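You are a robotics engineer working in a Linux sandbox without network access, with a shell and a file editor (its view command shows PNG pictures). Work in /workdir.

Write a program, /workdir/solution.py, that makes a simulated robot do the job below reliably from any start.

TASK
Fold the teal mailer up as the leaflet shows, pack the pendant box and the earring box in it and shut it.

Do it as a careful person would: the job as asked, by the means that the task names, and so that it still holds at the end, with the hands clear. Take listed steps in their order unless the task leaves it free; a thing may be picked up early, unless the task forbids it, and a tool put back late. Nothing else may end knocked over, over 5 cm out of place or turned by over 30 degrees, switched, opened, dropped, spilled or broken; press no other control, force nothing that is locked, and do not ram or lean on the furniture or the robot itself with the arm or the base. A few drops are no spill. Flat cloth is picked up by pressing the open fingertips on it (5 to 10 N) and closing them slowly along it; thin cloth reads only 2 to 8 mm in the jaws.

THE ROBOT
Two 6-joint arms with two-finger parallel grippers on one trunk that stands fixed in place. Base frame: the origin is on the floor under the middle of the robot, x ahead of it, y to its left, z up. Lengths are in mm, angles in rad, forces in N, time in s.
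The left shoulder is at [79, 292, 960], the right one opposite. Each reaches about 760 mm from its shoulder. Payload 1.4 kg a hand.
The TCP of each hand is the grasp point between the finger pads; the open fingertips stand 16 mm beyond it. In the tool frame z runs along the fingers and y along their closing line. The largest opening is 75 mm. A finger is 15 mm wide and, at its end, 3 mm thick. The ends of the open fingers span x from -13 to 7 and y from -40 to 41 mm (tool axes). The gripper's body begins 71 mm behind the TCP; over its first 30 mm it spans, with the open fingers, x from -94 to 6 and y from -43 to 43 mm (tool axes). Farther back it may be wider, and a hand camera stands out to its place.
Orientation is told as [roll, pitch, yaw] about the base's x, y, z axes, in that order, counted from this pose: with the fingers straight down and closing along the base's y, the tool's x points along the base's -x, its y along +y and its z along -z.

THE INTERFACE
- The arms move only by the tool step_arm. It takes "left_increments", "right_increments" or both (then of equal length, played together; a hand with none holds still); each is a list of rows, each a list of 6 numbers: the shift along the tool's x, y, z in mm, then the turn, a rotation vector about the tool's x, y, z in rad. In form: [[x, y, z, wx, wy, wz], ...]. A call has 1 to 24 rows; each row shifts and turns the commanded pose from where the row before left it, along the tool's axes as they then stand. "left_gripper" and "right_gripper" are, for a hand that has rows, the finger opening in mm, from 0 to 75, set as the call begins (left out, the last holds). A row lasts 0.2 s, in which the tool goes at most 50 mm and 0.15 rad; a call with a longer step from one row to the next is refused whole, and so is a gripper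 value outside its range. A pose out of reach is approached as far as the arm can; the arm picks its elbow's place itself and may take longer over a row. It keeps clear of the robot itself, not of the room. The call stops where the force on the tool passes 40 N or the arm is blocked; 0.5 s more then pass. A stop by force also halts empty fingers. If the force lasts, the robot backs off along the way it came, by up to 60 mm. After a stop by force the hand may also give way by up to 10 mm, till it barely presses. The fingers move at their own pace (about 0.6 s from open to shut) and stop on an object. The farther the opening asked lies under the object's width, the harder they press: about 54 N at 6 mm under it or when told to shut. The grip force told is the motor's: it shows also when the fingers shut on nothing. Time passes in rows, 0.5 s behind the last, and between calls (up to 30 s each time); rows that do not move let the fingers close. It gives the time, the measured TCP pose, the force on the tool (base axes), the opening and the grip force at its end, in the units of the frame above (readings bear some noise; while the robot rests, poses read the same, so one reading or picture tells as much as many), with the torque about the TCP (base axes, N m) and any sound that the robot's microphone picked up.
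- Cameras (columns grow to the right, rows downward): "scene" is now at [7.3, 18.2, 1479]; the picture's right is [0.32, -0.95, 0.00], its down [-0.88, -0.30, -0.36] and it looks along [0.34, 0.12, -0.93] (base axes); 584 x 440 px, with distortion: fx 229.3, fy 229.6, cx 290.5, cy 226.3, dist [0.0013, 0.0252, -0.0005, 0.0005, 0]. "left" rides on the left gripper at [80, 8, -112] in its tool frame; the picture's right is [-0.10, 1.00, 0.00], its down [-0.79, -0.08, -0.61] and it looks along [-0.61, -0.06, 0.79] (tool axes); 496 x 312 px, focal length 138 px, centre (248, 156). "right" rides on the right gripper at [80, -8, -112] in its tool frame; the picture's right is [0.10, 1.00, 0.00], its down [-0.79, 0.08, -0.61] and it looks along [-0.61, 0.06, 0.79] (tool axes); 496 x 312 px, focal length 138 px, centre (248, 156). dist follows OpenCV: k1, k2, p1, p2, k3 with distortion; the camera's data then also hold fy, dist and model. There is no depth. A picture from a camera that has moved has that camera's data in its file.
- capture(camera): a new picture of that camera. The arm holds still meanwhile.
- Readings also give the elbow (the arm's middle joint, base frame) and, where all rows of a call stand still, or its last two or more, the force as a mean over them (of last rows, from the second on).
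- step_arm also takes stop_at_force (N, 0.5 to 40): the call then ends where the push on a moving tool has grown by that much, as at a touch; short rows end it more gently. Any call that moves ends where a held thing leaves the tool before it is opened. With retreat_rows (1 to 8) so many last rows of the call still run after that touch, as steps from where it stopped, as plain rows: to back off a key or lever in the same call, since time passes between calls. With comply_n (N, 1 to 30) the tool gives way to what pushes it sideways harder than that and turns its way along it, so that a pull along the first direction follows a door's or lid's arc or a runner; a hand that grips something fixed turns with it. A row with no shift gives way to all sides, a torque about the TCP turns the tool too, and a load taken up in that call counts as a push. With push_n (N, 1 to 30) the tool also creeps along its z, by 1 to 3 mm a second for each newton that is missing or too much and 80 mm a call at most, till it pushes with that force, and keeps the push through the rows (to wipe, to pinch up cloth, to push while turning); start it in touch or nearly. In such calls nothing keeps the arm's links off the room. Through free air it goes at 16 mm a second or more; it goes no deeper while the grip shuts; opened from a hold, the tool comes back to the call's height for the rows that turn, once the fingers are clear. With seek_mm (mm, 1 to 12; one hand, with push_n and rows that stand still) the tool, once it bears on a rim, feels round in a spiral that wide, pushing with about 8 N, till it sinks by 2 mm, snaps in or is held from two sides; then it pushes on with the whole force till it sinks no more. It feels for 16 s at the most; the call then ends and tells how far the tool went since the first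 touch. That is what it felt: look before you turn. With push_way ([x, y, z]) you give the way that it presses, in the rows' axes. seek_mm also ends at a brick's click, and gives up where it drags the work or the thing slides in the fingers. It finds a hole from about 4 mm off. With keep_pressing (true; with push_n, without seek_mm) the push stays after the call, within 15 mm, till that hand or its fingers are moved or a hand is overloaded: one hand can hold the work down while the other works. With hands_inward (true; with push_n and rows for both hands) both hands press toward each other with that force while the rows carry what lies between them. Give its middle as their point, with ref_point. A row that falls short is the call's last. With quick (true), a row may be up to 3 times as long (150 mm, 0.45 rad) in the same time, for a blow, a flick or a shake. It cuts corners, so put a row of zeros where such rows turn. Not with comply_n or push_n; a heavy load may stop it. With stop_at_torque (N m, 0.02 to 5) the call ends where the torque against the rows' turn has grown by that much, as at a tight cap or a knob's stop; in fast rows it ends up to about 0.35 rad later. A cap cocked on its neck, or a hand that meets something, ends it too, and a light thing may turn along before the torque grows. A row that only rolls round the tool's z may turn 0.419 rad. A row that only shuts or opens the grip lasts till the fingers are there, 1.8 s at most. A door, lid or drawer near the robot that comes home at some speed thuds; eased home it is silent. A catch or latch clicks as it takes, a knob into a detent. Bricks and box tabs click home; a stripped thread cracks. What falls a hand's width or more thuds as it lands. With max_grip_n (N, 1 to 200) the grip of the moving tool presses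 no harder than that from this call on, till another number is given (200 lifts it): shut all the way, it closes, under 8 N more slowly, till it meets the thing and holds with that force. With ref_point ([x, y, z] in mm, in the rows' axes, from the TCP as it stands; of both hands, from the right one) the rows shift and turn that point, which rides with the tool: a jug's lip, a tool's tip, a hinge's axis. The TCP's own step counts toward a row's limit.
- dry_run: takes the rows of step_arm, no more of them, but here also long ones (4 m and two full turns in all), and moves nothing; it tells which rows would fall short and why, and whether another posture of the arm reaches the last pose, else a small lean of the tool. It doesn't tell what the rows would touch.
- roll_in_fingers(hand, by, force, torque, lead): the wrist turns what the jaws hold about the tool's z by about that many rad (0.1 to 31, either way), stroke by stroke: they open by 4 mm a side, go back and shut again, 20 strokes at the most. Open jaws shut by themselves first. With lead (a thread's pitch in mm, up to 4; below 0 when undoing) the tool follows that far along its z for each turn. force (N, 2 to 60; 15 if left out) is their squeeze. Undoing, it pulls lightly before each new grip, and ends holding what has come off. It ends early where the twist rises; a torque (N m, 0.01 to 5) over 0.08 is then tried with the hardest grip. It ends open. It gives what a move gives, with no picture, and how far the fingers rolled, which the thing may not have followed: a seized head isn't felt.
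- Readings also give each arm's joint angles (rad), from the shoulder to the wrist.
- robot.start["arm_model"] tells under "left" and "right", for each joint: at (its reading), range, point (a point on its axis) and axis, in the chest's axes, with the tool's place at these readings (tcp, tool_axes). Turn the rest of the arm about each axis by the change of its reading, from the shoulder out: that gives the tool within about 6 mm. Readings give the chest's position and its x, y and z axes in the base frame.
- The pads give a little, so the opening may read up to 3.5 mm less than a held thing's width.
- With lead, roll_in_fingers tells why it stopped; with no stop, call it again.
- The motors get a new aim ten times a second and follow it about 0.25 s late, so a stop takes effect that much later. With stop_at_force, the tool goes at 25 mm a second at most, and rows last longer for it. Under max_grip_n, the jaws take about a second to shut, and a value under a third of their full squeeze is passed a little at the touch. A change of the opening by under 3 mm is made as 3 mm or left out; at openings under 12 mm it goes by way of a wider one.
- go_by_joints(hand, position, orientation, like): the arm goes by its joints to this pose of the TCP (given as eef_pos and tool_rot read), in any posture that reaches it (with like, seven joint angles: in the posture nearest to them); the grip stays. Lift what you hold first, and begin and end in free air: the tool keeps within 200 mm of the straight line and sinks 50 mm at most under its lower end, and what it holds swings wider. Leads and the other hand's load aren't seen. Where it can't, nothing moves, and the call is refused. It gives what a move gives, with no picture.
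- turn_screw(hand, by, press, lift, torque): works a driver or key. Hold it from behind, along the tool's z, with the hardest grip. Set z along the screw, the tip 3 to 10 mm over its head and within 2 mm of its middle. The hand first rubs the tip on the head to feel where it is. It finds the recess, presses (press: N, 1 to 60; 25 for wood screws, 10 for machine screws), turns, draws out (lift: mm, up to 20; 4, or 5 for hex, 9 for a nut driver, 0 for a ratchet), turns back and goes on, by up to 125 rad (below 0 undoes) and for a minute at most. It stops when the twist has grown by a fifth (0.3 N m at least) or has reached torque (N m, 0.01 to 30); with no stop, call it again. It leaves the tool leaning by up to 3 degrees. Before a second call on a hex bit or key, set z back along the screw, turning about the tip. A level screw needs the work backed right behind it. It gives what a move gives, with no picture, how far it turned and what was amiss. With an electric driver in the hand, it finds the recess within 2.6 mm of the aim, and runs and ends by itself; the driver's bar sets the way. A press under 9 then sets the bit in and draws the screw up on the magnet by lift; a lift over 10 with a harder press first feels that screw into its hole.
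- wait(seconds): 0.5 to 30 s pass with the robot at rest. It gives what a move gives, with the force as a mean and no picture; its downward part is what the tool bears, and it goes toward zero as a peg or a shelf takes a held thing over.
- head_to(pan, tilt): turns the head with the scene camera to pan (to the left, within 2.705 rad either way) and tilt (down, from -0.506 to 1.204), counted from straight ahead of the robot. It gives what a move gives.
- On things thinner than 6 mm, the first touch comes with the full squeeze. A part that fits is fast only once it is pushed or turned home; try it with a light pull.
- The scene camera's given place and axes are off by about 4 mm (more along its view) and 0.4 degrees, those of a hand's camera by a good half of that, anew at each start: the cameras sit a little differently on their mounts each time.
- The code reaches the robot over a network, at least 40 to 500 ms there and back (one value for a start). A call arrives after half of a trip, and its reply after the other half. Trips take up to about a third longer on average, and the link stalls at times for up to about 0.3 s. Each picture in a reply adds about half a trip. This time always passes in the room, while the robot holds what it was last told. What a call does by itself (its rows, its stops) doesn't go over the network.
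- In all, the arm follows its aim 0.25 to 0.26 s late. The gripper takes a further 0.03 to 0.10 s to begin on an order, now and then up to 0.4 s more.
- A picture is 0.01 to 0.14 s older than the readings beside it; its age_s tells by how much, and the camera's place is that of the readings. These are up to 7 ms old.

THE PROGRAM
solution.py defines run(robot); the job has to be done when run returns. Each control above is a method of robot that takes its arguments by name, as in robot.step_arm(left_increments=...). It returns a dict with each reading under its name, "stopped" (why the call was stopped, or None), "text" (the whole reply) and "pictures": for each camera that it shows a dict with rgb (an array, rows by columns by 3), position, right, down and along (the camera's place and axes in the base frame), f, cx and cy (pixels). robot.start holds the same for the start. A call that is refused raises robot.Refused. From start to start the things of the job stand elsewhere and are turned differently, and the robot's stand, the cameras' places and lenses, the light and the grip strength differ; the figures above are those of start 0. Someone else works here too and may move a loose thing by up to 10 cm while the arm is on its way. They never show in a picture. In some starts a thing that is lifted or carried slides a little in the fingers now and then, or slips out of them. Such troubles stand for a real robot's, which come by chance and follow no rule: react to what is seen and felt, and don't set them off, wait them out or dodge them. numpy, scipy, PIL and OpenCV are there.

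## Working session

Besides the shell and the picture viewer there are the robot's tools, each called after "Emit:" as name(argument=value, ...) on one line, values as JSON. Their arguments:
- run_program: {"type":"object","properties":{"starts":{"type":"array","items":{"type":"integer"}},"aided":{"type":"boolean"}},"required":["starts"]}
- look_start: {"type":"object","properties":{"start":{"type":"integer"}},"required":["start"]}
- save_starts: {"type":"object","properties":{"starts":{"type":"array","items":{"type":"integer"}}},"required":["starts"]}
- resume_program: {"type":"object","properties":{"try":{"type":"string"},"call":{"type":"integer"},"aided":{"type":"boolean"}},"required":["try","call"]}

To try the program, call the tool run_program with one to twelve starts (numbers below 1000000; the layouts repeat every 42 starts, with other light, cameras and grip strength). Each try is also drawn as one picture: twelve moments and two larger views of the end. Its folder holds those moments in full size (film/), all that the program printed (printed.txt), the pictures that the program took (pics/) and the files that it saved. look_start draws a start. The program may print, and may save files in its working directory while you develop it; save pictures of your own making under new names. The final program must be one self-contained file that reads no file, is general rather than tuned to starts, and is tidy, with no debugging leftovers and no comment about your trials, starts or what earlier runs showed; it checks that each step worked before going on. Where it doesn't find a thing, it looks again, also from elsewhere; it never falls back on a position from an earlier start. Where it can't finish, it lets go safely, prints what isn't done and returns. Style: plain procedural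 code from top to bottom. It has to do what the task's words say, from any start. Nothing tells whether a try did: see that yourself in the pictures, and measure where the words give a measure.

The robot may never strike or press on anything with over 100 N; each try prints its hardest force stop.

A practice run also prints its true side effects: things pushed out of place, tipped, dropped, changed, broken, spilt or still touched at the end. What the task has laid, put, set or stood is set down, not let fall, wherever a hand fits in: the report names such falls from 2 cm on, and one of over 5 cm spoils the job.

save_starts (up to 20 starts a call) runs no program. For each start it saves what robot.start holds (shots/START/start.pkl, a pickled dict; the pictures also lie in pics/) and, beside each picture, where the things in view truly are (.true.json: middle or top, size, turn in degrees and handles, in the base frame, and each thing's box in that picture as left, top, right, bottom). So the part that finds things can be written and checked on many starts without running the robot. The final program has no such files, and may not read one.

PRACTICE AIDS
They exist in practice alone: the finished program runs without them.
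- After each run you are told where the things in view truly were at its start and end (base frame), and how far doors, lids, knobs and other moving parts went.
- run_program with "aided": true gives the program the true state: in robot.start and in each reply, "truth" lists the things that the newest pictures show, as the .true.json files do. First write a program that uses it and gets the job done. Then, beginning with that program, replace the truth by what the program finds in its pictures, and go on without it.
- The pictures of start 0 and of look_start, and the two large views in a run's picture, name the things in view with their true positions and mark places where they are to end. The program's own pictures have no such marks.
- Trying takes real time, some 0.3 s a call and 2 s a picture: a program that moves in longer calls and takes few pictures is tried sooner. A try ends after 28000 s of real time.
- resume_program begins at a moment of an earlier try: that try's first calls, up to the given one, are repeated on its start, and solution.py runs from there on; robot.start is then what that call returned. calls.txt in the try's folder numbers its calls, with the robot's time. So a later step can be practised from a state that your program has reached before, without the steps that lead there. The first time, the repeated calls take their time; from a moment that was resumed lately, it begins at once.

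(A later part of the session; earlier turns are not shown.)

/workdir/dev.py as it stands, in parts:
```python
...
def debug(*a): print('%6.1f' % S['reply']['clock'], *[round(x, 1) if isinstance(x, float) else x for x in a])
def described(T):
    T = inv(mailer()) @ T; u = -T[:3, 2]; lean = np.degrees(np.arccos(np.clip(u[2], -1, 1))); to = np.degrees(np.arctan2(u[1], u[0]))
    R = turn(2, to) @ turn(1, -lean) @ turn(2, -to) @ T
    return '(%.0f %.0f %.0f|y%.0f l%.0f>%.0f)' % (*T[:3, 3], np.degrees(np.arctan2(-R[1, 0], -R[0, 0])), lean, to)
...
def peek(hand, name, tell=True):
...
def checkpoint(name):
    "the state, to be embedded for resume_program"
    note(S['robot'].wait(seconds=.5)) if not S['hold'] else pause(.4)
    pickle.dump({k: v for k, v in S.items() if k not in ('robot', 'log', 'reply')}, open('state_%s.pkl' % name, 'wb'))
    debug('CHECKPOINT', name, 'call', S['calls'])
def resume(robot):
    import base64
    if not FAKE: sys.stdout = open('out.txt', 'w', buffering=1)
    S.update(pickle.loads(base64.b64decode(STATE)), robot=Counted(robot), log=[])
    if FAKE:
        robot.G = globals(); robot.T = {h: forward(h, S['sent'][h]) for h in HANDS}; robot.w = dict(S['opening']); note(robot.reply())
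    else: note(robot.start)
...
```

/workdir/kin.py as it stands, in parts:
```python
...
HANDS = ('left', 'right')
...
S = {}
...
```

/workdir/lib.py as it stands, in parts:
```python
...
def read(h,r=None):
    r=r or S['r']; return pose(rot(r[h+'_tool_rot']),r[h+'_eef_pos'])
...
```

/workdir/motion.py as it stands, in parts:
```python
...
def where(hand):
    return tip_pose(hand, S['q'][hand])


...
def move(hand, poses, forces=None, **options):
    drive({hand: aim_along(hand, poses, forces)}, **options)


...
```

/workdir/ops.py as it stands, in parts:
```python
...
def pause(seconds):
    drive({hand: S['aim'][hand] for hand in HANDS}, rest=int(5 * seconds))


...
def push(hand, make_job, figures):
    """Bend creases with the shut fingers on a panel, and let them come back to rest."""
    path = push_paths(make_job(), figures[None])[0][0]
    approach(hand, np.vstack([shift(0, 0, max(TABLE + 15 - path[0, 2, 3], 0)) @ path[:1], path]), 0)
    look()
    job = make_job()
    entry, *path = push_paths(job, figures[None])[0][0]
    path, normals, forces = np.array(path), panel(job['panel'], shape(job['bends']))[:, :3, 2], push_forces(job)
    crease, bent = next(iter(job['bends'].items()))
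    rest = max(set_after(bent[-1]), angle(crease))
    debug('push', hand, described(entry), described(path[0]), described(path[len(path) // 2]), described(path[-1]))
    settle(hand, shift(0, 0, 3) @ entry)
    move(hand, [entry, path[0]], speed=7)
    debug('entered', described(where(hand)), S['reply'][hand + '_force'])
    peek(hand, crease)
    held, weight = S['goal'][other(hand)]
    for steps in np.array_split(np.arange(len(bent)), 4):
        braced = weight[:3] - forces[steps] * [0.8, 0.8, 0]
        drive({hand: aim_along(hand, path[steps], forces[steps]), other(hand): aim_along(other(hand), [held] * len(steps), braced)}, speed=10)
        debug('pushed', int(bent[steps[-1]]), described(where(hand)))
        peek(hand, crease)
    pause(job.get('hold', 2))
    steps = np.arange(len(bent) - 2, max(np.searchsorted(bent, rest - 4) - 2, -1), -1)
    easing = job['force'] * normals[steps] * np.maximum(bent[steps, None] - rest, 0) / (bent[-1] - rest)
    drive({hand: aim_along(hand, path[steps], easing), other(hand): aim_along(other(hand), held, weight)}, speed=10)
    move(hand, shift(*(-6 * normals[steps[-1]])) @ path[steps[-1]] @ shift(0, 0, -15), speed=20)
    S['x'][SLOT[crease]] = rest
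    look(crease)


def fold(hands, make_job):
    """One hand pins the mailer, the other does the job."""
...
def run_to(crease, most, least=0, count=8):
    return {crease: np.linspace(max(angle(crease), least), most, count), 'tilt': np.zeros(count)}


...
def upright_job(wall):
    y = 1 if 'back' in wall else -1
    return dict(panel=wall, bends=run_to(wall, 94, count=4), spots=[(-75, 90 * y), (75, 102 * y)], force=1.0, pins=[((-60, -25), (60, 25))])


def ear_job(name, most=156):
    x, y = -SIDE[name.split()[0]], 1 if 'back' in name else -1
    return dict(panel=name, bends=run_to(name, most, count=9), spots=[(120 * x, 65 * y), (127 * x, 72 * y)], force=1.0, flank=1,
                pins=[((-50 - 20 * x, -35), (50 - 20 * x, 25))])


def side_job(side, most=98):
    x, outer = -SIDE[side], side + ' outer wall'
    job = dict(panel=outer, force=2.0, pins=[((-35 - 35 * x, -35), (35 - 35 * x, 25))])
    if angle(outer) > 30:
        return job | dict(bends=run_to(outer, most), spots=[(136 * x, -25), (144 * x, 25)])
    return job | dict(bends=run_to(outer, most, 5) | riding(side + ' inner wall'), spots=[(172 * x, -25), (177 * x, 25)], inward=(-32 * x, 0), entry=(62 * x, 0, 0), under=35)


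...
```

```bash
cd /workdir; cat vision.py; cat off.py fake.py mk.sh out.sh outs.sh embed.py mont.py
```

```text
from motion import *
from scipy.optimize import least_squares


# ---------------------------------------------------------------- seeing the mailer

def rim_samples():
    """Points along the panels' borders: panel, place, direction, and whether the card is cut there rather than creased."""
    rows = []
    for i, outline in enumerate(OUTLINE):
        for a, b in zip(outline, np.roll(outline, -1, 0)):
            count = int(np.linalg.norm(b - a) / 6)
            for p in a + (b - a) * (np.arange(count)[:, None] + 0.5) / max(count, 1):
                x, y, _ = flat = apply(FLAT[i], [*p, 0])
                joined = [j for j in range(len(NAMES)) if i == PARENT[j] or j == PARENT[i]]
                creased = any(depth_in(NAMES[j], apply(inv(FLAT[j]), flat)) > -0.2 for j in joined)
                if not (abs(x) < 13 and y < -110 or abs(x) > 220 and abs(y) < 13):
                    rows.append((i, *p, *unit(b - a), not creased))
    rows = np.array(rows)
    return rows[:, 0].astype(int), rows[:, 1:3], rows[:, 3:5], rows[:, 5] > 0


def face_samples():
    grid = np.mgrid[3.5:190:14, -91:92:14].reshape(2, -1).T
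    rows = [(i, *p) for i, name in enumerate(NAMES) for p in grid - [94 * (i == 0), 0] if depth_in(name, p) > 3]
    return np.array(rows)[:, 0].astype(int), np.c_[np.array(rows)[:, 1:], np.zeros(len(rows))]


RIM_PANEL, RIM_PLACE, RIM_WAY, RIM_CUT = rim_samples()
FACE_PANEL, FACE_PLACE = face_samples()


def project(view, camera, points):
    p = apply(inv(camera), points)
    return np.where(p[..., 2:] > 15, p[..., :2] / np.maximum(p[..., 2:], 1) * view['f'] + view['centre'], -999)


def rays(view, camera, pixels):
    xy = (pixels - view['centre']) / view['f']
    return unit(np.concatenate([xy, np.ones_like(xy[..., :1])], -1) @ camera[:3, :3].T)


def sample(image, pixels):
    """The picture's values at these pixels; zero outside it."""
    flat = np.asarray(pixels, np.float32).reshape(-1, 2)
    padded = np.resize(flat, (len(flat) // 1000 + 1, 1000, 2))
    values = cv2.remap(image, padded, None, cv2.INTER_LINEAR)
    return values.reshape((-1,) + image.shape[2:])[:len(flat)].reshape(pixels.shape[:-1] + image.shape[2:])


def camera_of(view, x=None):
    """Where the camera truly stood, by the estimate x."""
    x = S['x'] if x is None else x
    name = view['name']
    seat = x[..., ARM[name] + 9 * (name in HANDS):][..., :6]
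    seat = view['seat'] @ pose(Rotation.from_rotvec(np.radians(seat[..., 3:])).as_matrix(), seat[..., :3])
    return calibrated(name, view['q'], x)[..., 5, :, :] @ seat if name in HANDS else seat


def prepare(name, picture):
    """A picture made ready for measuring: its colours, how teal each pixel is, and where the robot does not hide the room."""
    rgb, f, centre = picture['rgb'], picture['f'], np.array([picture['cx'], picture['cy']])
    if 'dist' in picture:
        given, wanted = (np.array([[f, 0, centre[0]], [0, fy, centre[1]], [0, 0, 1]]) for fy in (picture['fy'], f))
        rgb = cv2.undistort(rgb, given, np.array(picture['dist']), None, wanted)
    colour = cv2.GaussianBlur(rgb.astype(np.float32), (0, 0), 0.6)
    red, green, blue = np.moveaxis(colour, 2, 0)
    teal = np.clip((np.minimum(green, 0.5 * (green + blue)) - red) / (colour.mean(2) + 14) * 3.5 - 0.45, 0, 1)
    told = pose(np.array([picture['right'], picture['down'], picture['along']]).T, picture['position'])
    view = dict(name=name, f=f, centre=centre - 0.5, colour=colour, teal=teal, seat=told)
    if name in HANDS:
        seat = S['seat'].setdefault(name, inv(forward(name, S['q'][name])) @ told)
        S['q'][name] = inverse(name, told @ inv(seat))
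        view.update(q=S['q'][name], seat=seat)
    camera = camera_of(view)
    way = rays(view, camera, np.moveaxis(np.mgrid[1.5:rgb.shape[0]:4, 1.5:rgb.shape[1]:4][::-1], 0, 2))
    hidden = np.zeros(way.shape[:2], bool)
    for hand in HANDS:
        centres, radii, _ = body(hand, S['q'][hand], S['reply'][hand + '_width'])
        far = np.linalg.norm(centres - camera[:3, 3], axis=1)
        seen = far > radii + 40 * (hand == name)
        wide = np.arcsin((radii[seen] + (1.5 if hand == name else 7)) / (far[seen] + 7)) + 2.5 / f
        hidden |= (way @ unit(centres - camera[:3, 3])[seen].T > np.cos(wide)).any(2)
    view['open'] = cv2.resize((~hidden).astype(np.float32), rgb.shape[1::-1])
    view['open'][:3] = view['open'][-3:] = view['open'][:, :3] = view['open'][:, -3:] = 0
    return view


def first_hit(frames, eye, way):
    """For rays (K, n, 3) from the eye into K shapes: which panel each meets first, and how far off (inf for none)."""
    back = inv(frames).astype(np.float32)
    start = apply(back, eye.astype(np.float32)).astype(np.float32)[:, :, None]
    way = way.astype(np.float32)[:, None] @ np.swapaxes(back[..., :3, :3], -1, -2)
    far = -start[..., 2] / (way[..., 2] + 1e-9)
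    lines = BORDER.astype(np.float32)
    outside = ((start[..., :2] + far[..., None] * way[..., :2]) @ np.swapaxes(lines[..., :2], 1, 2) + lines[:, None, :, 2]).max(-1)
    far = np.where((outside < 1.2) & (far > 0), far, np.inf)
    return far.argmin(1), far.min(1)


def rim_in_view(view, camera, frames, chosen):
    """The chosen rim samples of K shapes as the camera sees them: their place on the panel, pixel, outward direction,
    weight (zero where hidden or not to be made out) and whether more card lies beyond them."""
    F, eye = frames[:, RIM_PANEL[chosen]], camera[:3, 3]
    place, way = RIM_PLACE[chosen], RIM_WAY[chosen]
    along = (F[..., :3, :2] @ way[:, :, None])[..., 0]
    side = np.sign(((eye - F[..., :3, 3]) * F[..., :3, 2]).sum(-1))
    normal, outward = F[..., :3, 2] * side[..., None], np.cross(along, F[..., :3, 2])
    points = (F[..., :3, :2] @ place[:, :, None])[..., 0] + F[..., :3, 3] + CARD * normal
    pixel = project(view, camera, points)
    step, aside = project(view, camera, points + along) - pixel, project(view, camera, points + outward) - pixel
    out = unit(step[..., ::-1] * [1, -1])
    across = (aside * out).sum(-1)
    out *= np.sign(across)[..., None]
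    far = np.linalg.norm(points - eye, axis=-1)
    within, beyond = (first_hit(frames, eye, rays(view, camera, pixel + reach * out)) for reach in (-2.5, 2 + 2.5 * view['f'] / far[..., None]))
    seen = (within[0] == RIM_PANEL[chosen]) & (beyond[1] > far - np.where(RIM_CUT[chosen], 3, 14)) & (beyond[0] != RIM_PANEL[chosen]) | (
        (within[0] == RIM_PANEL[chosen]) & np.isinf(beyond[1]))
    inner = np.isfinite(beyond[1])
    alike = np.abs((frames[np.arange(len(frames))[:, None], beyond[0], :3, 2] * normal).sum(-1)) > 0.9
    cut_shows = RIM_CUT[chosen] & ((outward * (eye - points)).sum(-1) / far * 3 * view['f'] / far > 0.9)
    seen &= (~inner | ~alike | cut_shows) & (np.abs(across) > 0.15) & (sample(view['open'], pixel) > 0.9)
    weight = seen * np.minimum(np.linalg.norm(step, axis=-1) * 1.2, 1) * np.where(inner & ~cut_shows, 0.5, 1)
    return np.concatenate([place + 0 * side[..., None], CARD * side[..., None]], -1), pixel, out, weight, inner


def edge_marks(view, pixel, out, inner, reach):
    """How much the picture looks like the card's edge at each half pixel within reach of these pixels."""
    steps = np.arange(-reach - 2, reach + 2.1, 0.5)
    at = pixel[..., None, :] + steps[:, None] * out[..., None, :]
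    aside = 1.3 * out[..., None, ::-1] * [1, -1]
    colour, teal = (sample(view[key], at + aside) + sample(view[key], at - aside) for key in ('colour', 'teal'))
    change = np.linalg.norm(colour[..., 6:-2, :] - colour[..., 2:-6, :], axis=-1)
    change /= change + 0.3 * colour[..., :-8, 1] + 25
    return 1.5 * change * teal[..., :-8] / 2 * (1 - np.minimum(teal[..., 7:-1], teal[..., 8:]) / 2 * np.where(inner, 0.25, 0.9)[..., None])


def fit(views, x, P):
    """The estimate and its covariance after fitting the card's edges in these views; x and P are those before."""
    start, tight, doubt = x, np.linalg.inv(P), P
    everything = np.arange(len(RIM_PANEL))
    for trust in (0.002, 0.01, 0.05, 0.25, 1, 1):
        tried = x + np.vstack([np.zeros(SIZE), 0.02 * np.eye(SIZE)])
        frames = panels(tried)
        rows = []
        for view in views:
            cameras = camera_of(view, tried)
            place, pixel, out, weight, inner = (a[0] for a in rim_in_view(view, cameras[0], frames[:1], everything))
            seen = weight > 0
            F = frames[:, RIM_PANEL[seen]]
            points = (F[..., :3, :3] @ place[seen, :, None])[..., 0] + F[..., :3, 3]
            pixels = project(view, cameras, points)
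            J = ((pixels[1:] - pixels[0]) * out[seen]).sum(-1).T / 0.02
            spread = np.sqrt(((J @ doubt) * J).sum(1) + 1.5)
            reach = int(np.clip(2.5 * spread.max(initial=0), 4, 26))
            steps = np.arange(-reach, reach + 0.1, 0.5)
            marks = edge_marks(view, pixel[seen], out[seen], inner[seen], reach)
            best = (marks * np.exp(-0.2 * (steps / spread[:, None]) ** 2)).argmax(1)
            near = np.maximum(marks - 0.75 * marks[np.arange(len(best)), best, None], 0) * (np.abs(steps - steps[best, None]) < 1.6)
            found = np.clip((marks[np.arange(len(best)), best] - 0.15) / 0.25, 0, 1)
            noise = 0.5 + 0.6 * view['f'] / np.linalg.norm(points[0] - cameras[0, :3, 3], axis=1)
            rows.append(np.c_[J, near @ steps / (near.sum(1) + 1e-9), weight[seen], found, noise, RIM_PANEL[seen]])
        rows = np.vstack(rows)
        J, (miss, weight, found, noise, owner) = rows[:, :SIZE], rows[:, SIZE:].T
        left = miss * 0
        for _ in range(5):
            agree = found / (1 + (left / (1.2 * noise * trust ** -0.25)) ** 2) ** 2
            weighted = J.T * (trust * weight * agree / (2.5 * noise) ** 2)
            doubt = np.linalg.inv(tight + weighted @ J)
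            step = doubt @ (weighted @ miss - tight @ (x - start))
            left = miss - J @ step
        x = x + step
    owner = owner.astype(int)
    return x, doubt, np.bincount(owner, weight, len(NAMES)), np.bincount(owner, weight * found * (np.abs(left) < 1.6 * noise), len(NAMES))


# The estimate's doubt at the start, what is added to it from look to look, and the outline of an open finger.
ARM_DOUBT = [1, 1.5, 1.5, 4, 2, 3, 12, 10, 6, 1.6, 1.6, 3, 0.25, 0.25, 0.25, *[0] * 6]
DOUBT = np.array([15, 15, 4, *[0.3] * 19, *ARM_DOUBT, *ARM_DOUBT, 3, 3, 5, 0.4, 0.4, 0.4])
ARM_WANDER = [*[0.03] * 6, *[0.1] * 3, *[0] * 6, 0.15, 0.25, 0.3, 0.45, 0.35, 0.35]
WANDER = np.array([2.5, 2.5, 1.0, *[1.5] * 16, 0.1, 0.2, 0.2, *ARM_WANDER, *ARM_WANDER, *[0] * 6])
PLAY = [ARM[hand] + k for hand in HANDS for k in range(15, 21)]
FINGER_LINES = np.array([[(-36.5, 38.1, -26), (-9.8, 37.5, 9.7)], [(6, 40.5, 11.1), (6, 44.8, -12.9)], [(6, 44.8, -12.9), (6, 58.9, -46.3)]])


def pictures(names=('left', 'right', 'scene')):
    return [prepare(name, S['robot'].capture(camera=name)['pictures'][name]) for name in names]


def seat_camera(view):
    """Take a hand camera's true seat from the outline of the open fingers."""
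    part = ARM[view['name']] + np.arange(9, 15)
    lines = np.vstack([FINGER_LINES, FINGER_LINES[:, ::-1] * [1, -1, 1]])
    points = np.concatenate(np.linspace(lines[:, 0], lines[:, 1], 8)[1:-1])
    ahead = points + np.tile(unit(lines[:, 1] - lines[:, 0]), (6, 1))

    def seen(seat, points):
        return project(view, view['seat'] @ twist(np.r_[seat[:3], np.radians(seat[3:])]), points)

    seat = np.zeros(6)
    for reach in (6, 4, 3):
        pixel = seen(seat, points)
        out = unit((seen(seat, ahead) - pixel)[:, ::-1] * [1, -1])
        steps = np.arange(-reach - 1, reach + 1.1, 0.25)
        light = sample(view['colour'], pixel[:, None] + steps[:, None] * out[:, None]).mean(-1)
        rise, steps = light[:, 8:] - light[:, :-8], steps[4:-4]
        near = np.maximum(rise - 0.6 * rise.max(1, keepdims=True), 0) * (np.abs(steps - steps[rise.argmax(1), None]) < 1.6)
        edge = pixel + (near @ steps / (near.sum(1) + 1e-9))[:, None] * out
        weight = np.clip((rise.max(1) - 15) / 25, 0, 1)
        found = least_squares(lambda s: np.r_[((seen(s, points) - edge) * out).sum(1) * weight / 0.6, s / DOUBT[part]], seat, loss='soft_l1')
        seat = found.x
    return part, seat, np.linalg.inv(found.jac.T @ found.jac), weight.sum()


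def family(name):
    """A panel and all that hang on it."""
    return [name] + [n for child in NAMES if BLANK[child][0] == name for n in family(child)]


def varied(x, names, figures):
    shapes = np.tile(x[:22], (len(figures), 1))
    shapes[:, [SLOT[name] for name in names]] = figures
    return shapes


def locate(views, x, reach):
    """The mailer's place, within reach (mm, mm, degrees) of x, at which its panels cover the most teal."""
    def judge(figures):
        F = panels(x)[FACE_PANEL[::3]]
        points = apply(mailer(figures) @ inv(mailer(x)), (F[:, :3, :3] @ FACE_PLACE[::3, :, None])[..., 0] + F[:, :3, 3])
        return sum(sample(cover, project(view, camera_of(view, x), points)).mean(1) for view, cover in zip(views, covers))

    covers = [cv2.GaussianBlur((view['teal'] - 0.6) * view['open'] * (2 if view['name'] == 'scene' else 1), (0, 0), 2) for view in views]
    return np.r_[search(x[:3] - reach, x[:3] + reach, judge, int(500 + np.prod(reach) / 1000), 9)[0], x[3:]]


def scan(views, x, names):
    """The angles of these creases at which the card's edges best match those in the pictures."""
    chosen = np.flatnonzero(np.isin(RIM_PANEL, [INDEX[n] for name in names for n in family(name)]))
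    chosen = chosen[::len(chosen) // 70 + 1]
    before = x[[SLOT[name] for name in names]]

    def judge(figures):
        frames = panels(varied(x, names, figures))
        marks = -0.02 * np.abs(figures - before).sum(1) - np.maximum(TABLE - 4 - card_points(frames)[..., 2].min(1), 0)
        for view in views:
            _, pixel, out, weight, inner = rim_in_view(view, camera_of(view, x), frames, chosen)
            marks += (weight * (np.minimum(edge_marks(view, pixel, out, inner, 1.5).max(-1), 0.55) - 0.25)).sum(1)
        return marks

    best = search([-8] * len(names), [150] * len(names), judge, 90 * len(names) ** 2, 2 * len(names), before)[0]
    return np.r_[varied(x, names, best[None])[0], x[22:]]


def estimate(views, loose):
    """Bring the estimate up to date. The loose creases have been worked on and may stand anywhere."""
    def merit(result):
        return (result[3] - 0.4 * result[2]).sum()

    def widened(names, by):
        return P + np.diag(np.isin(np.arange(SIZE), [SLOT[name] for name in names]) * by ** 2)

    x, P = S['x'].copy(), S['P'].copy()
    x[PLAY] = P[PLAY] = P[:, PLAY] = 0
    P += np.diag(WANDER ** 2)
    P = widened(loose, 8)
    best = fit(views, x, P)
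    if best[3].sum() < 0.6 * best[2].sum():
        P = widened(['x', 'y', 'yaw', 'tilt'], 5)
        best = max(best, fit(views, x, P), fit(views, locate(views, x, np.array([50, 50, 20])), P), key=merit)
    for name in NAMES[1:]:
        if 'top' not in name and (name in loose or best[3][INDEX[name]] < 0.45 * best[2][INDEX[name]] - 1.5):
            names = [name, name.replace('outer', 'inner')][:1 + ('outer' in name)]
            found = scan(views, best[0], names)
            if np.abs(found - best[0]).max() > 4:
                P = widened(names, 8)
                best = max(best, fit(views, np.r_[found[:22], x[22:]], P), key=merit)
    S['x'], S['P'], S['seen'], S['matched'] = best
"offline planning: from off import *; load(run, name) or fresh(start)"
import os; os.environ['FAKE']='1'
import ops, dev, pickle, glob, builtins, util
from dev import *
import motion, model, vision
def load(run,name):
    S.update(pickle.load(open(glob.glob('/workdir/runs/%03d*/state_%s.pkl'%(run,name))[0],'rb'))); S['reply']={'clock':0,'text':''}
def fresh(n=15,things=True):
    class R: start=util.start(n)
    R.start['truth']=list(util.truth(n).values()); begin(R); m=S['true']['teal mailer']; S['x'][:3]=*m['centre'][:2],m['yaw']
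    if not things: S['things']={}; S['edge']=np.array([1,0,0.])
for m in (ops,motion,vision): m.debug=lambda *a: None; m.described=described
def put(**k):
    for n,v in k.items():
        n={short(m):m for m in NAMES[1:]}.get(n,n); S['x'][SLOT[n]]=v
def why(hand,path,shapes,opening=0,touching=.3):
    q=joints_for(hand,path); c,r,b=body(hand,q,opening); slack=np.maximum(0,16-.3*b)*touching-r
    d=card_distance(panels(np.atleast_2d(shapes)),c)+slack
    k=np.unravel_index(d.argmin(),d.shape)
    lim=np.minimum(q-LOW,HIGH-q); j=np.unravel_index(lim.argmin(),lim.shape)
    return 'table %.0f card %.0f(%s step %d ball %d h%.0f) plate %.0f joint%d %.0f(step %d) '%((c[...,2]-TABLE+slack).min(),d.min(),short(NAMES[k[1]]),k[0],k[2],b[k[2]],(plate_distance(c)-r-12)[...,4:].min(),j[1],lim.min(),j[0])+' '.join('%s %.0f'%(n,(box_distance(c,*t)+slack).min()) for n,t in S['things'].items() if n in('board','leaflet'))
"ideal dummy robot: runs solution.py offline"
import sys,runpy,os,json,time
import util
from kin import *
class Fake:
    class Refused(Exception): pass
    def __init__(s,n):
        s.start=util.start(n);s.start['truth']=list(util.truth(n).values())
        s.T={h:reading(s.start,h) for h in HANDS};s.n=0;s.t=0;s.w={h:75 for h in HANDS}
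    def reply(s):
        r=dict(stopped=None,text='',clock=s.t)
        for h in HANDS:
            T=s.T[h]
            G=s.G['S']
            if np.any(G['goal'][h][1]) if 'goal' in G else False: T=forward(h,s.G['joints_for'](h,G['goal'][h][0]))
            elif 'aim' in G: T=forward(h,G['aim'][h])
            r[h+'_eef_pos']=T[:3,3]*1;r[h+'_tool_rot']=Rotation.from_matrix((T@DOWN)[:3,:3]).as_euler('xyz');r[h+'_force']=[0,0,0];r[h+'_width']=max(2.6,s.w[h]);r[h+'_grasp_force']=0;r[h+'_ft_torque']=[0,0,0]
        return r
    def step_arm(s,**k):
        s.n+=1;s.t+=.7
        for i in range(max(len(k.get(h+'_increments',[])) for h in HANDS)):
            s.t+=.2
            for h in HANDS:
                if h+'_increments' in k:
                    r=k[h+'_increments'][i];s.T[h]=s.T[h]@twist(r);s.w[h]=k.get(h+'_gripper',s.w[h])
                    assert np.linalg.norm(r[:3])<50 and np.linalg.norm(r[3:])<.15,r
        return s.reply()
    def go_by_joints(s,**k): return s.reply()
    def wait(s,**k): return s.reply()
    def capture(s,camera): return dict(pictures=s.start['pictures'],truth=s.start['truth'])
f=Fake(int(sys.argv[1]));os.chdir('/workdir/tmp');os.environ['FAKE']='1'
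f.G={};exec(compile(open('/workdir/solution.py').read(),'solution.py','exec'),f.G);t=time.time();f.G['run'](f);print('calls',f.n,'cpu',round(time.time()-t))
#!/bin/bash
# usage: mk.sh files...   (concatenated into solution.py, local imports dropped)
cd /workdir; cat "$@" | grep -v '^from \(kin\|model\|motion\|ops\|dev\|vision\|steps\) import' > solution.py; python3 -m py_compile solution.py
#!/bin/bash
cd /workdir; R=${2:-$(ls -d runs/* | tail -1)}; echo $R; cut -c1-${1:-200} $R/out.txt
#!/bin/bash
# outs.sh N [pattern] [width]: the last N runs' out.txt
cd /workdir; for R in $(ls -d runs/* | tail -$1); do echo $R; grep -E "${2:-.}" $R/out.txt | cut -c1-${3:-200}; done
"embed.py RUN name -> state.py"
import sys,base64,glob,pickle
r=glob.glob('/workdir/runs/%s*'%sys.argv[1].zfill(3))[0]
b=open('%s/state_%s.pkl'%(r,sys.argv[2]),'rb').read()
open('/workdir/state.py','w').write('STATE = %r\n'%base64.b64encode(b))
print(r.split('/')[-1],'call',pickle.loads(b)['calls'])
import sys,cv2,numpy as np,glob
def mont(files,out,cols=3,sc=1.0,gamma=1.0):
    ims=[]
    for f in files:
        i=cv2.imread(f)
        i=(255*(i/255.)**gamma).astype(np.uint8)
        i=cv2.resize(i,None,fx=sc,fy=sc,interpolation=cv2.INTER_CUBIC if sc>1 else cv2.INTER_AREA)
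        cv2.putText(i,f.split('/')[-1][:-4],(3,14),0,.5,(0,255,255),1); ims.append(i)
    H=max(i.shape[0] for i in ims);W=max(i.shape[1] for i in ims)
    rows=(len(ims)+cols-1)//cols
    M=np.zeros((rows*H,cols*W,3),np.uint8)
    for k,i in enumerate(ims): M[k//cols*H:k//cols*H+i.shape[0],k%cols*W:k%cols*W+i.shape[1]]=i
    cv2.imwrite(out,M)
if __name__=='__main__':
    mont(sys.argv[4:],'/workdir/tmp/a.png',int(sys.argv[1]),float(sys.argv[2]),float(sys.argv[3]))
```

```bash
cd /workdir; ./out.sh 200 runs/066_start57 | head -60; ls runs/066_start57 runs/066_start57/film; ls shots/15 shots/15/pics; cat shots/15/pics/000_scene.true.json | head -c 2500
```

```text
runs/066_start57
 209.6 plan right front wall push 11.5 pin 5.8
 226.3   look 199/213 bw 0 at 432,94,742,-71 t0  
 231.4 pin left (-54 21 1|y90 l25>162) 18.6 [-5.2, 0.5, 20.0]
 239.5 push right (55 -129 10|y174 l34>-57) (55 -112 7|y174 l34>-57) (55 -56 52|y146 l38>-57) (55 -9 29|y137 l49>-39)
 243.8 entered (56 -113 5|y174 l34>-56) [-1.8, -3.1, 2.9]
 245.6 pushed 44 (59 -102 27|y161 l34>-61)
         peek fw 33 at 434,94,741,-70 t0
 247.5 pushed 90 (61 -59 52|y146 l37>-57)
         peek fw 76 at 440,94,741,-67 t0
 248.8 pushed 121 (59 -35 43|y140 l41>-48)
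         peek fw 103
 250.2 pushed 152 (58 -18 27|y136 l48>-37)
         peek fw 135
 256.2   look 218/269 fw 76  
 258.3 CHECKPOINT d call 189
 258.3 slide [402.  50. -76.] [418.9  74.9 -71.7] -4.6 14.8 14.8
 273.1 pin right (142 -22 1|y1 l1>98) 8 [1.2, 1.2, 7.8]
 277.3 pin left (-130 26 2|y105 l1>-73) 8 [-1.6, 1.4, 9.0]
 279.1   look 211/235 at 425,70,741,-73 t0  
 281.1   look 217/241 at 408,44,741,-77 t0  
 286.7 CHECKPOINT e call 217
 286.7 plan left lid push 12.2 pin -1.3
 308.1   look 166/187 at 407,42,742,-77 t0  
 312.3 pin right (-10 -16 2|y-170 l25>-60) 10 [2.0, 1.4, 12.8]
 319.1   look 162/188 fw 71 off [-6.1  5.  -0.1] 
 319.1 push left (-150 162 5|y90 l61>-178) (-98 162 5|y90 l61>-178) (-98 107 98|y63 l63>177) (-98 23 109|y64 l51>-176)
 324.7 entered (-101 157 1|y91 l61>-179) [2.4, 2.7, -0.8]
         peek llw 31
 326.3 pushed 18 (-99 153 28|y82 l63>179)
         peek bw 8 l 3 llw 39
 328.3 pushed 48 (-99 121 77|y68 l64>176)
         peek bw 1 l -1 llw 30
 330.2 pushed 78 (-98 70 108|y63 l60>176)
 332.4 pushed 108 (-99 12 106|y65 l50>-179)
 339.4 plan left lid push -34.8 pin 7.1
Traceback (most recent call last):
  File "solution.py", line 1417, in run
    try: job(robot)
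         ~~~^^^^^^^
  File "solution.py", line 1430, in job
    fold(['left'], back_job)
    ~~~~^^^^^^^^^^^^^^^^^^^^
  File "solution.py", line 1201, in fold
    raise Trouble('the hands cannot fold the ' + make_job()['panel'])
<run_path>.Trouble: the hands cannot fold the lid
 339.4 END real 176 cpu 43
runs/066_start57:
calls.txt
film
film.png
log.pkl
out.txt
pics
printed.txt
solution.py
state_d.pkl
state_e.pkl
texts.txt

runs/066_start57/film:
00_208s.png
01_226s.png
02_240s.png
03_240s.png
04_257s.png
05_270s.png
06_279s.png
07_282s.png
08_309s.png
09_319s.png
10_340s.png
11_340s.png
shots/15:
pics
start.pkl

shots/15/pics:
000_left.json
000_left.png
000_left.true.json
000_right.json
000_right.png
000_right.true.json
000_scene.json
000_scene.png
000_scene.true.json
{"time_s": 0.0, "things": [{"name": "teal mailer", "centre": [446.0, 45.0, 741.0], "size": [186.0, 103.0, 3.0], "yaw": -75.0, "tilt": 0, "foot_top_z": [740.0, 743.0], "box": [230, 234, 308, 290]}, {"name": "pendant box", "centre": [646.0, -106.0, 762.0], "size": [75.0, 52.0, 20.0], "yaw": -159.0, "tilt": 0, "foot_top_z": [752.0, 772.0], "box": [306, 171, 335, 203]}, {"name": "teal mailer inside", "top": [450.0, 46.0, 743.0], "size": [142.0, 76.0], "yaw": -75.0}, {"name": "earring box", "centre": [674.0, -192.0, 761.0], "size": [48.0, 48.0, 18.0], "yaw": -159.0, "tilt": 0, "foot_top_z": [752.0, 770.0], "box": [338, 166, 361, 188]}, {"name": "teal mailer left inner wall", "centre": [398.0, 233.0, 741.0], "handles": [[392.0, 255.0, 741.0]], "moves": "turns", "axis": [0.97, 0.25, 0.0], "pivot": [405.0, 203.0, 741.0], "now": -0.0, "shut_open": [90.0, 0.0], "box": [183, 262, 214, 303]}, {"name": "mailer leaflet", "centre": [601.0, 436.0, 873.0], "size": [420.0, 193.0, 265.0], "yaw": -47.0, "tilt": 0, "foot_top_z":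 [740.0, 1005.0], "box": [-10, 98, 205, 292]}, {"name": "teal mailer left wall top", "centre": [406.0, 200.0, 741.0], "moves": "turns", "axis": [0.97, 0.25, 0.0], "pivot": [407.0, 196.0, 741.0], "now": -0.0, "shut_open": [90.0, 0.0], "box": [205, 262, 217, 298]}, {"name": "teal mailer left outer wall", "centre": [415.0, 166.0, 741.0], "moves": "turns", "axis": [0.97, 0.25, 0.0], "pivot": [423.0, 135.0, 741.0], "now": -0.0, "shut_open": [90.0, 0.0], "box": [207, 254, 241, 298]}, {"name": "teal mailer left front ear", "centre": [339.0, 133.0, 741.0], "handles": [[339.0, 151.0, 741.0]], "moves": "turns", "axis": [0.97, 0.25, 0.0], "pivot": [343.0, 111.0, 741.0], "now": -0.0, "shut_open": [90.0, 0.0], "box": [225, 291, 248, 315]}, {"name": "teal mailer left back ear", "centre": [497.0, 175.0, 741.0], "handles": [[489.0, 190.0, 741.0]], "moves": "turns", "axis": [0.97, 0.25, 0.0], "pivot": [505.0, 153.0, 741.0], "now": 0.0, "shut_open": [90.0, 0.0], "box": [210, 233, 231, 257]}]}
```

```bash
cd /workdir; ls runs/066_start57/pics | tail -22; python3 mont.py 3 0.9 1 $(ls runs/066_start57/pics/*.png | tail -15 | head -12)
```

```text
262_left.json
262_left.png
263_right.json
263_right.png
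264_scene.json
264_scene.png
269_left.json
269_left.png
271_left.json
271_left.png
273_left.json
273_left.png
275_left.json
275_left.png
277_left.json
277_left.png
282_left.json
282_left.png
283_right.json
283_right.png
284_scene.json
284_scene.png
```

View /workdir/tmp/a.png

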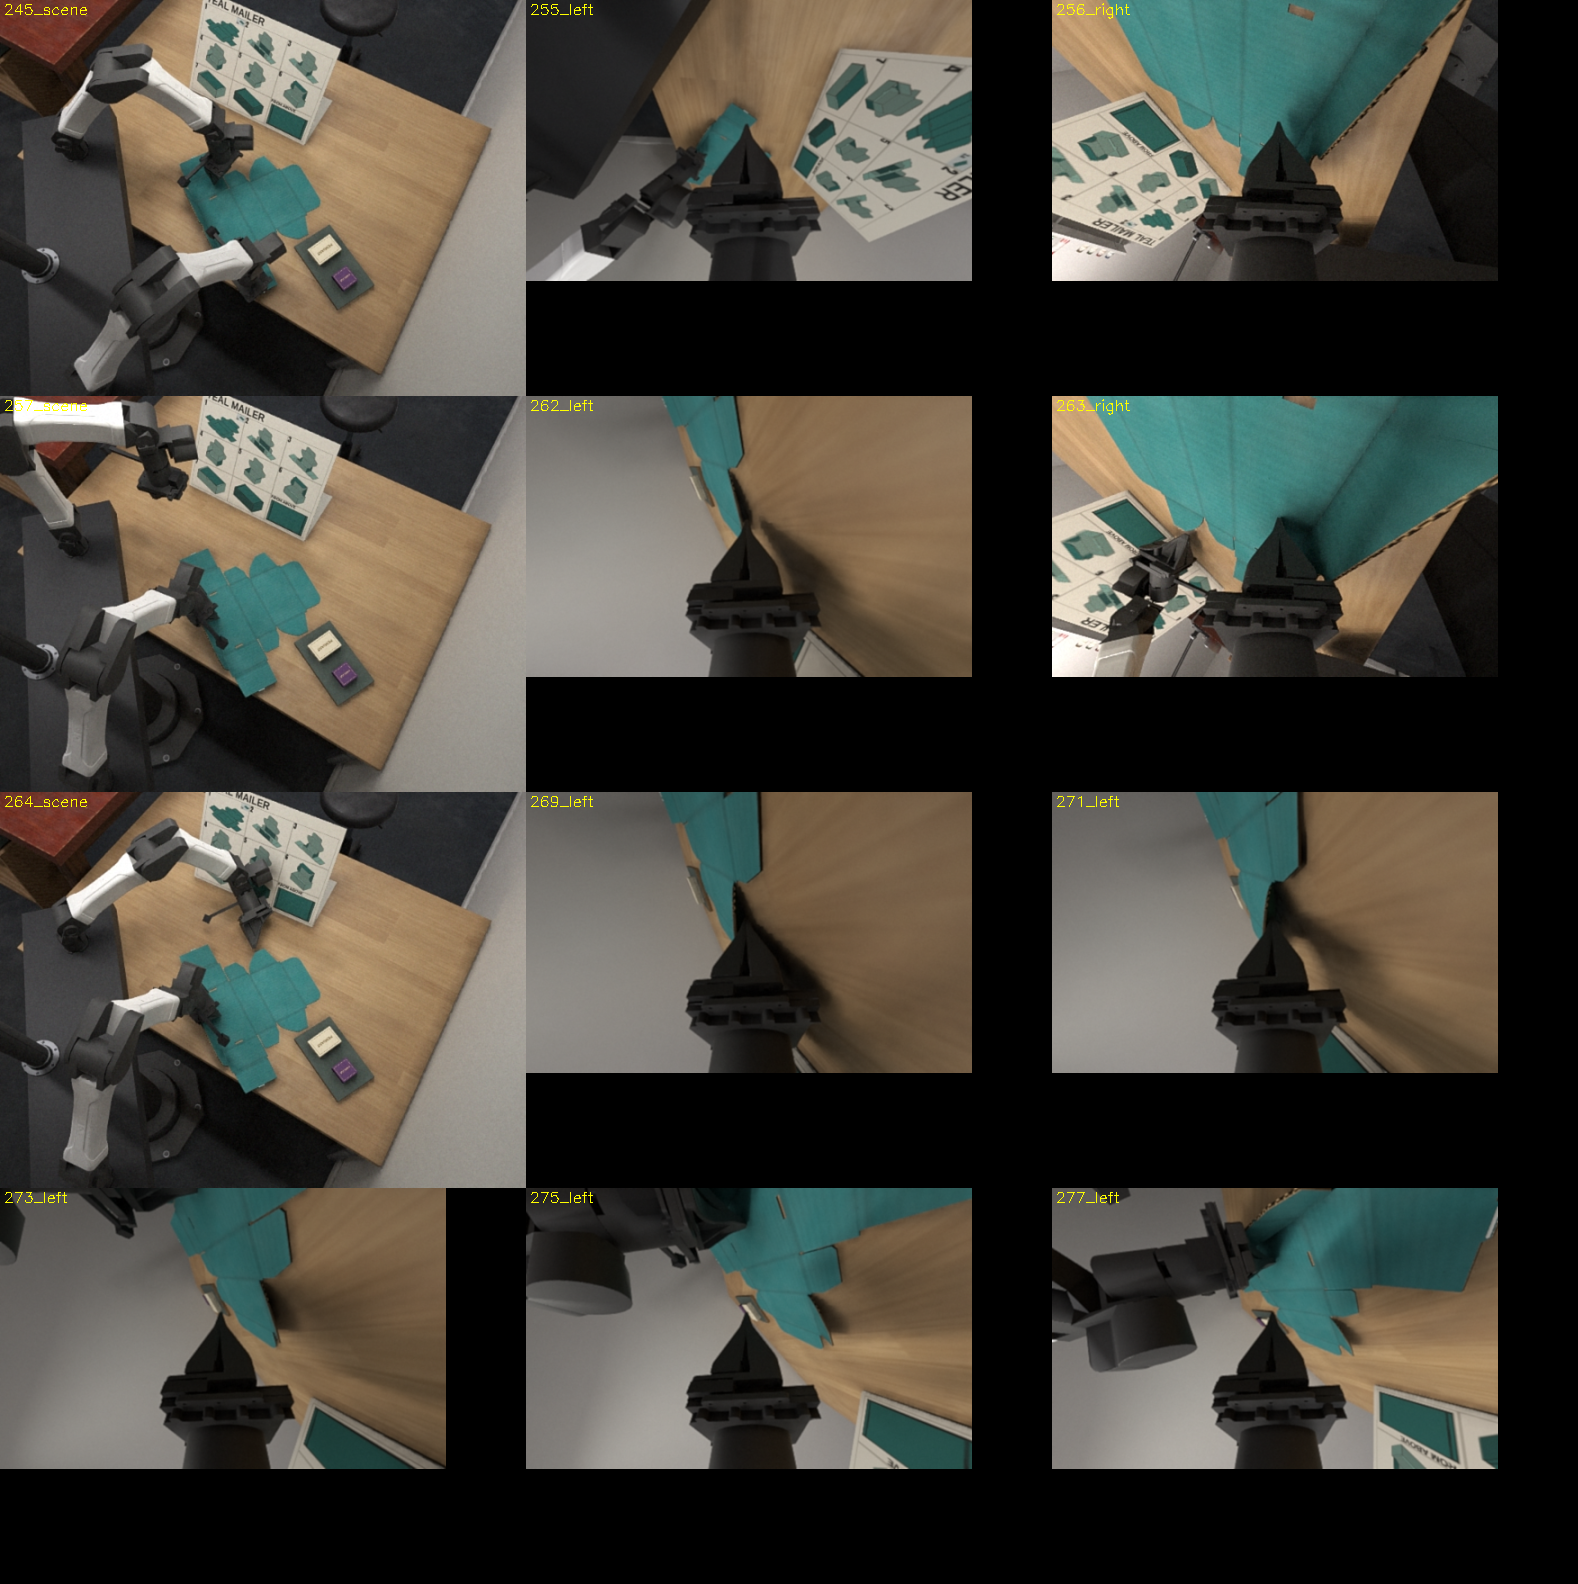

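```bash
cd /workdir
./out.sh 170 runs/060_start57 | tail -62; ls runs/060_start57/pics/*.png | tail -24 | xargs -n1 basename | tr '\n' ' '
```

```text
 512.0 settle [ 1.3 -1.9  0.2] [ 2.1  5.2 -6.4  3.6  3.4  5.1]
 512.9    then [-1.2 -0.6  1.9]
 514.0 pin left (-22 -5 0|y56 l9>-145)
 522.3 push right (126 -78 12|y27 l60>-59) (126 -67 18|y27 l60>-59) (102 -33 38|y37 l55>-45) (68 -37 35|y43 l52>-35)
 523.7 settle [-0.4  3.2  2.1] [-0.2 -4.1  3.1  0.1  7.7 -1.3]
 524.5    then [-3.1  2.9  0.8]
 525.4    then [-1.5  1.2  0.1]
 526.6 entered (125 -65 19|y27 l60>-59) [-0.9, 0.2, -2.6]
         peek rfe 2
 528.2 pushed 39 (119 -43 34|y33 l58>-52)
         peek fw 75 rfe 33
 529.8 pushed 98 (89 -27 44|y40 l55>-41)
         peek fw 67 rfe 100
 531.1 pushed 138 (66 -36 39|y43 l53>-34)
         peek fw 60 rfe 137
 536.7   look 236/313 rfe 78  
 538.7 CHECKPOINT g call 369
 538.7 plan left left outer wall push 12.7 pin 13.9
 554.2 settle [ 0.4 -4.  -2.3] [-0.2 -2.1  0.5 -2.7 -6.7 -0.3]
 555.0    then [-0.  -4.4 -1.2]
 557.2 pin right (38 -12 -1|y94 l19>-36)
 564.0 push left (-239 1 5|y94 l61>-168) (-177 1 5|y94 l61>-168) (-132 1 54|y121 l61>-147) (-92 1 54|y128 l27>-131)
 565.6 settle [-0.4  0.3 -0.5] [ 1.9  5.3 -6.4  1.6  4.3  1.5]
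 568.2 entered (-177 -0 5|y94 l62>-168) [0.5, 2.1, -2.3]
         peek low 6 lwt 5 liw 24
 570.0 pushed 31 (-158 -4 38|y109 l69>-158)
         peek low 32 lwt 3 liw 18
 572.0 pushed 71 (-112 2 69|y123 l56>-146)
         peek lfe 82 lbe 84 low 78
 574.3 pushed 98 (-84 8 62|y128 l30>-134)
         peek fw 58 bw 62 lfe 119 lbe 127 low 103 lwt 2 at 449,97,741,-76 t0
 581.1   look 302/369 bw 61 lfe 77 lbe 78 low 55  
 583.6 CHECKPOINT h call 399
 583.6 bite left mark 5.7 pin 12.0 [ 0.3  9.5 -0.1 -0.3 38.1]
 593.4 settle [0.7 0.6 0.6] [-0.4 -2.4  3.  -2.4 -0.8  0.1]
 596.2 pin right (58 1 -2|y121 l37>-27)
 600.2 settle [-1.7 -0.1 -1. ] [ 1.9  5.3 -6.4  1.6  4.3  1.5]
 601.0    then [-1.2 -0.5 -0.7]
 601.8    then [ 0.2  0.  -0.1]
 602.8 biting 60.6 (-174 -1 76|y93 l39>-165) (-174 0 77|y93 l39>-165)
 605.0 biting 60.6 (-125 -0 90|y93 l39>-165) (-124 0 90|y93 l39>-165)
         peek lfe 83 lbe 84 low 80
 607.0 biting 60.6 (-84 -2 77|y93 l39>-165) (-83 0 77|y93 l39>-165)
         peek lfe 106 lbe 107 low 98 lwt 8 liw 27
 608.9 biting 51.6 (-71 0 68|y92 l26>-158) (-73 0 64|y92 l25>-157)
         peek lfe 110 lbe 114 low 101 lwt 24 liw 40
 610.7 biting 45.6 (-69 0 54|y91 l16>-143) (-74 -0 52|y91 l15>-140)
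         peek lfe 108 lbe 108 low 99 lwt 55 liw 43
 612.2 biting 35.7 (-76 1 41|y90 l9>-96) (-79 -0 40|y90 l10>-90)
         peek lfe 91 lbe 90 low 90 liw 79
 613.5 biting 24.6 (-85 1 31|y90 l10>-91) (-84 -0 30|y90 l10>-90)
         peek lfe 89 lwt 54 liw 104
 615.2 biting 19.8 (-86 1 28|y90 l10>-96) (-90 -0 25|y90 l10>-90)
         peek lwt 52 liw 111
 617.1 squeezed 18.0 8.8 (-87 1 27|y90 l10>-95) [-1.4, -0.9, 7.7]
         peek liw 114
 618.5 squeezed 8.7 24.2 (-91 1 26|y90 l10>-91) [1.2, -1.1, 7.0]
         peek lwt 56 liw 123
         peek lwt 46 liw 116
 622.5   look 273/329 fw 59 lfe 77 lbe 78 low 57 lwt 29 liw 67  WRONG lwt 92(29) liw -0(67)
 625.5 CHECKPOINT i call 441
 625.5 END real 373 cpu 61
431_left.png 435_left.png 436_right.png 437_scene.png 442_left.png 443_right.png 444_scene.png 448_left.png 449_right.png 450_scene.png 455_left.png 457_left.png 459_left.png 461_left.png 463_left.png 465_left.png 467_left.png 469_left.png 471_left.png 473_left.png 475_left.png 477_left.png 478_right.png 479_scene.png 
```

```bash
cd /workdir; ./out.sh 150 runs/061_start57 | grep -v "settle\|then" | head -32; grep -n "force" runs/061_start57/texts.txt | sed -n 1,3p | cut -c1-200; cat calls.sh
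```

```text
runs/061_start57
 262.3 plan left lid push 5.8 pin 13.5
 280.4 pin right (147 -14 -3|y37 l22>-34)
 286.8 push left (-66 120 54|y83 l85>173) (-66 111 61|y83 l85>173) (-66 21 80|y67 l60>177) (-66 -29 24|y49 l54>-169)
 290.2 entered (-66 111 61|y83 l85>173) [3.0, 0.9, -2.4]
 292.0 pushed 76 (-65 76 83|y78 l74>172)
         peek bw 79
 294.1 pushed 115 (-66 21 80|y68 l60>176)
         peek bw 116
 295.9 pushed 141 (-64 -6 62|y59 l55>-176)
         peek bw 137 l 6 lbe -2 rbe -2
 297.7 pushed 168 (-56 -0 42|y47 l58>-164)
         peek bw 142 l 4 lbe -11 rbe -11
 304.7   look 172/222 bw 84 l 1 lbe -7 rbe -7  WRONG lbe -3(-7) rbe -2(-7)
 306.9 CHECKPOINT e call 219
 306.9 plan left front wall push 10.4 pin 12.1
 306.9 plan right front wall push 7.5 pin 13.3
 330.4   look 170/188 at 437,95,741,-71 t0  
 334.4 pin right (145 10 1|y134 l46>-6)
 346.1   look 190/217 bw 82  
 346.1 push left (14 -133 12|y-4 l38>-67) (14 -108 12|y-4 l38>-67) (14 -45 51|y-34 l33>-77) (14 -9 15|y-38 l44>-79)
 350.5 entered (14 -110 12|y-3 l38>-67) [-3.7, -3.7, 0.9]
         peek at 439,96,741,-72 t0
 352.5 pushed 54 (9 -91 37|y-18 l33>-71)
         peek fw 36 row 2 at 449,99,745,-75 t2
 354.2 pushed 103 (2 -51 48|y-33 l32>-73)
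         peek fw 63 bw 80 row -0 at 468,104,742,-83 t0
 355.6 pushed 135 (5 -30 29|y-38 l34>-76)
         peek fw 69 at 476,105,742,-85 t0
 357.1 pushed 168 (8 -19 6|y-38 l41>-78)
         peek fw 67 at 479,106,742,-86 t0
 363.1   look 193/252 fw 37  
5:left_force: [0.2, -0.3, -0.9]
8:left_grasp_force: 39.6
13:right_force: [-0.5, -0.4, 3.8]
#!/bin/bash
# calls.sh rundir hand from to [regex of readings]
awk -v h=$2 -v a=$3 -v b=$4 -v pat="${5:-eef_pos|force|ft_torque|width|grasp_force}" '/^## /{n=$2; if(n>=a&&n<=b&&$3!="capture"){s=$0; gsub(/_increments|step_arm|[{}\047]/,"",s); printf "\n%s | ",substr(s,4,60)}} n>=a&&n<=b&&$0~("^"h"_("pat"):"){sub(/^[a-z]*_[a-z_ ]*: /,""); printf "%s ",$0} n>=a&&n<=b&&/^stopped|reach/{printf "%s ",substr($0,1,100)}' /workdir/runs/$1*/texts.txt; echo
```

```bash
cd /workdir; python3 - <<'E'
import re
s=open('ops.py').read()
s=s.replace("""    pause(job.get('hold', 2))
""","""    for force in job.get('stamp', ()):
        move(hand, path[-1], force * normals[-1], speed=6, rest=3)
        debug('stamped', force, described(where(hand)), S['reply'][hand + '_force'])
        peek(hand, crease)
    pause(job.get('hold', 2))
""")
open('ops.py','w').write(s)
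E
cat > x2.py <<'E'
from dev import *
def stamp_job(wall):
    y = 1 if 'back' in wall else -1
    return dict(panel=wall, bends=run_to(wall, 160), spots=[(-70, 100 * y), (70, 106 * y)], force=2, stamp=(4, 8, 14), pins=[((105, -40), (145, 30)), ((-145, -40), (-105, 30))])
def job(robot):
    resume(robot); S['cheat'] = True
    fold(['left'], lambda: stamp_job('back wall'))
    checkpoint('f')
    fold(['right'], front_job)
    fold(HANDS, lambda: stamp_job('front wall'))
    checkpoint('g')
    for n in ('left back ear', 'left front ear'): fold(['left'], lambda: ear_job(n))
    for n in ('right back ear', 'right front ear'): fold(['right'], lambda: ear_job(n))
    fold(['left'], lambda: side_job('left'))
    checkpoint('h')
    for n in ('back wall', 'front wall'): fold(HANDS, lambda: upright_job(n))
    checkpoint('i')
E
python3 embed.py 061_start57 e; ./mk.sh kin.py model.py motion.py vision.py ops.py dev.py state.py x2.py; time python3 fake.py 15 | cut -c1-150 | grep -v "pushed\|entered\|stamped"
```

```text
061_start57 call 219
   0.0 plan left back wall push 12.1 pin 2.4
  10.4 pin right (125 -16 6|y32 l31>-15) 28.6 [0, 0, 0]
  12.1 push left (-64 76 48|y77 l62>161) (-64 64 50|y77 l62>161) (-64 27 45|y75 l57>170) (-64 7 23|y73 l55>172)
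  32.4 CHECKPOINT f call 241
  32.4 plan right front wall push 11.3 pin -18.4
  48.9 pin left (-72 15 7|y168 l39>-178) 28.6 [0, 0, 0]
  56.1 push right (35 -129 10|y174 l32>-62) (35 -112 6|y174 l32>-62) (35 -55 52|y177 l49>-42) (35 -9 29|y176 l51>-56)
  70.2 plan left front wall push 14.6 pin 5.6
  70.2 plan right front wall push 14.2 pin 5.1
  84.2 pin right (138 11 4|y68 l25>-23) 28.6 [0, 0, 0]
  94.6 push left (0 -71 50|y-6 l41>-124) (0 -59 51|y-6 l41>-124) (0 -24 43|y-7 l40>-124) (0 -6 22|y-6 l38>-124)
 113.7 CHECKPOINT g call 284
 113.7 plan left left back ear push 10.0 pin 10.8
 131.7 pin right (35 -4 5|y-177 l19>-35) 18.2 [0, 0, 0]
 136.0 push left (-121 71 21|y73 l38>163) (-121 59 20|y73 l38>163) (-102 22 20|y108 l52>-152) (-64 35 20|y121 l69>-139)
 150.5 plan left left front ear push 6.7 pin 9.3
 160.3 pin right (70 0 5|y173 l18>-54) 18.2 [0, 0, 0]
 164.4 push left (-123 -68 18|y163 l33>-148) (-122 -56 17|y163 l33>-148) (-101 -21 17|y135 l43>-156) (-64 -32 17|y118 l52>-173)
 178.1 plan right right back ear push 1.8 pin 10.4
 197.5 pin left (-43 9 5|y-17 l21>-152) 18.2 [0, 0, 0]
 201.6 push right (126 76 18|y88 l59>-21) (126 64 18|y88 l59>-21) (103 18 17|y58 l49>-29) (59 33 17|y59 l65>-38)
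 215.7 plan right right front ear push 8.3 pin 11.0
 224.5 pin left (-63 12 4|y-13 l14>-115) 18.2 [0, 0, 0]
 229.6 push right (121 -66 22|y34 l53>-109) (121 -54 21|y34 l53>-109) (102 -22 21|y51 l47>-55) (65 -32 21|y80 l65>-8)
 246.3 plan left left outer wall push 6.6 pin 9.2
 263.4 pin right (35 17 7|y89 l38>-90) 28.6 [0, 0, 0]
 267.3 push left (-239 5 6|y108 l56>-173) (-177 5 6|y108 l56>-173) (-131 5 54|y102 l56>-143) (-92 5 53|y113 l49>-126)
 284.1 CHECKPOINT h call 380
 284.1 plan left back wall push 12.0 pin 9.3
 284.1 plan right back wall push -14.8 pin 2.3
 297.7 pin right (3 6 5|y-166 l18>-48) 18.2 [0, 0, 0]
 300.8 push left (-73 70 48|y90 l47>161) (-73 58 48|y90 l47>161) (-73 56 48|y92 l57>161) (-73 55 48|y85 l46>156)
 313.5 plan left front wall push 14.1 pin -29.8
 313.5 plan right front wall push 14.5 pin -26.8
Traceback (most recent call last):
  File "solution.py", line 1421, in run
    try: job(robot)
         ~~~^^^^^^^
  File "solution.py", line 1441, in job
    for n in ('back wall', 'front wall'): fold(HANDS, lambda: upright_job(n))
                                          ~~~~^^^^^^^^^^^^^^^^^^^^^^^^^^^^^^^
  File "solution.py", line 1205, in fold
    raise Trouble('the hands cannot fold the ' + make_job()['panel'])
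Trouble: the hands cannot fold the front wall
 313.5 END real 134 cpu 135
calls 179 cpu 135
real	2m15.467s
user	2m12.279s
sys	0m3.283s
```

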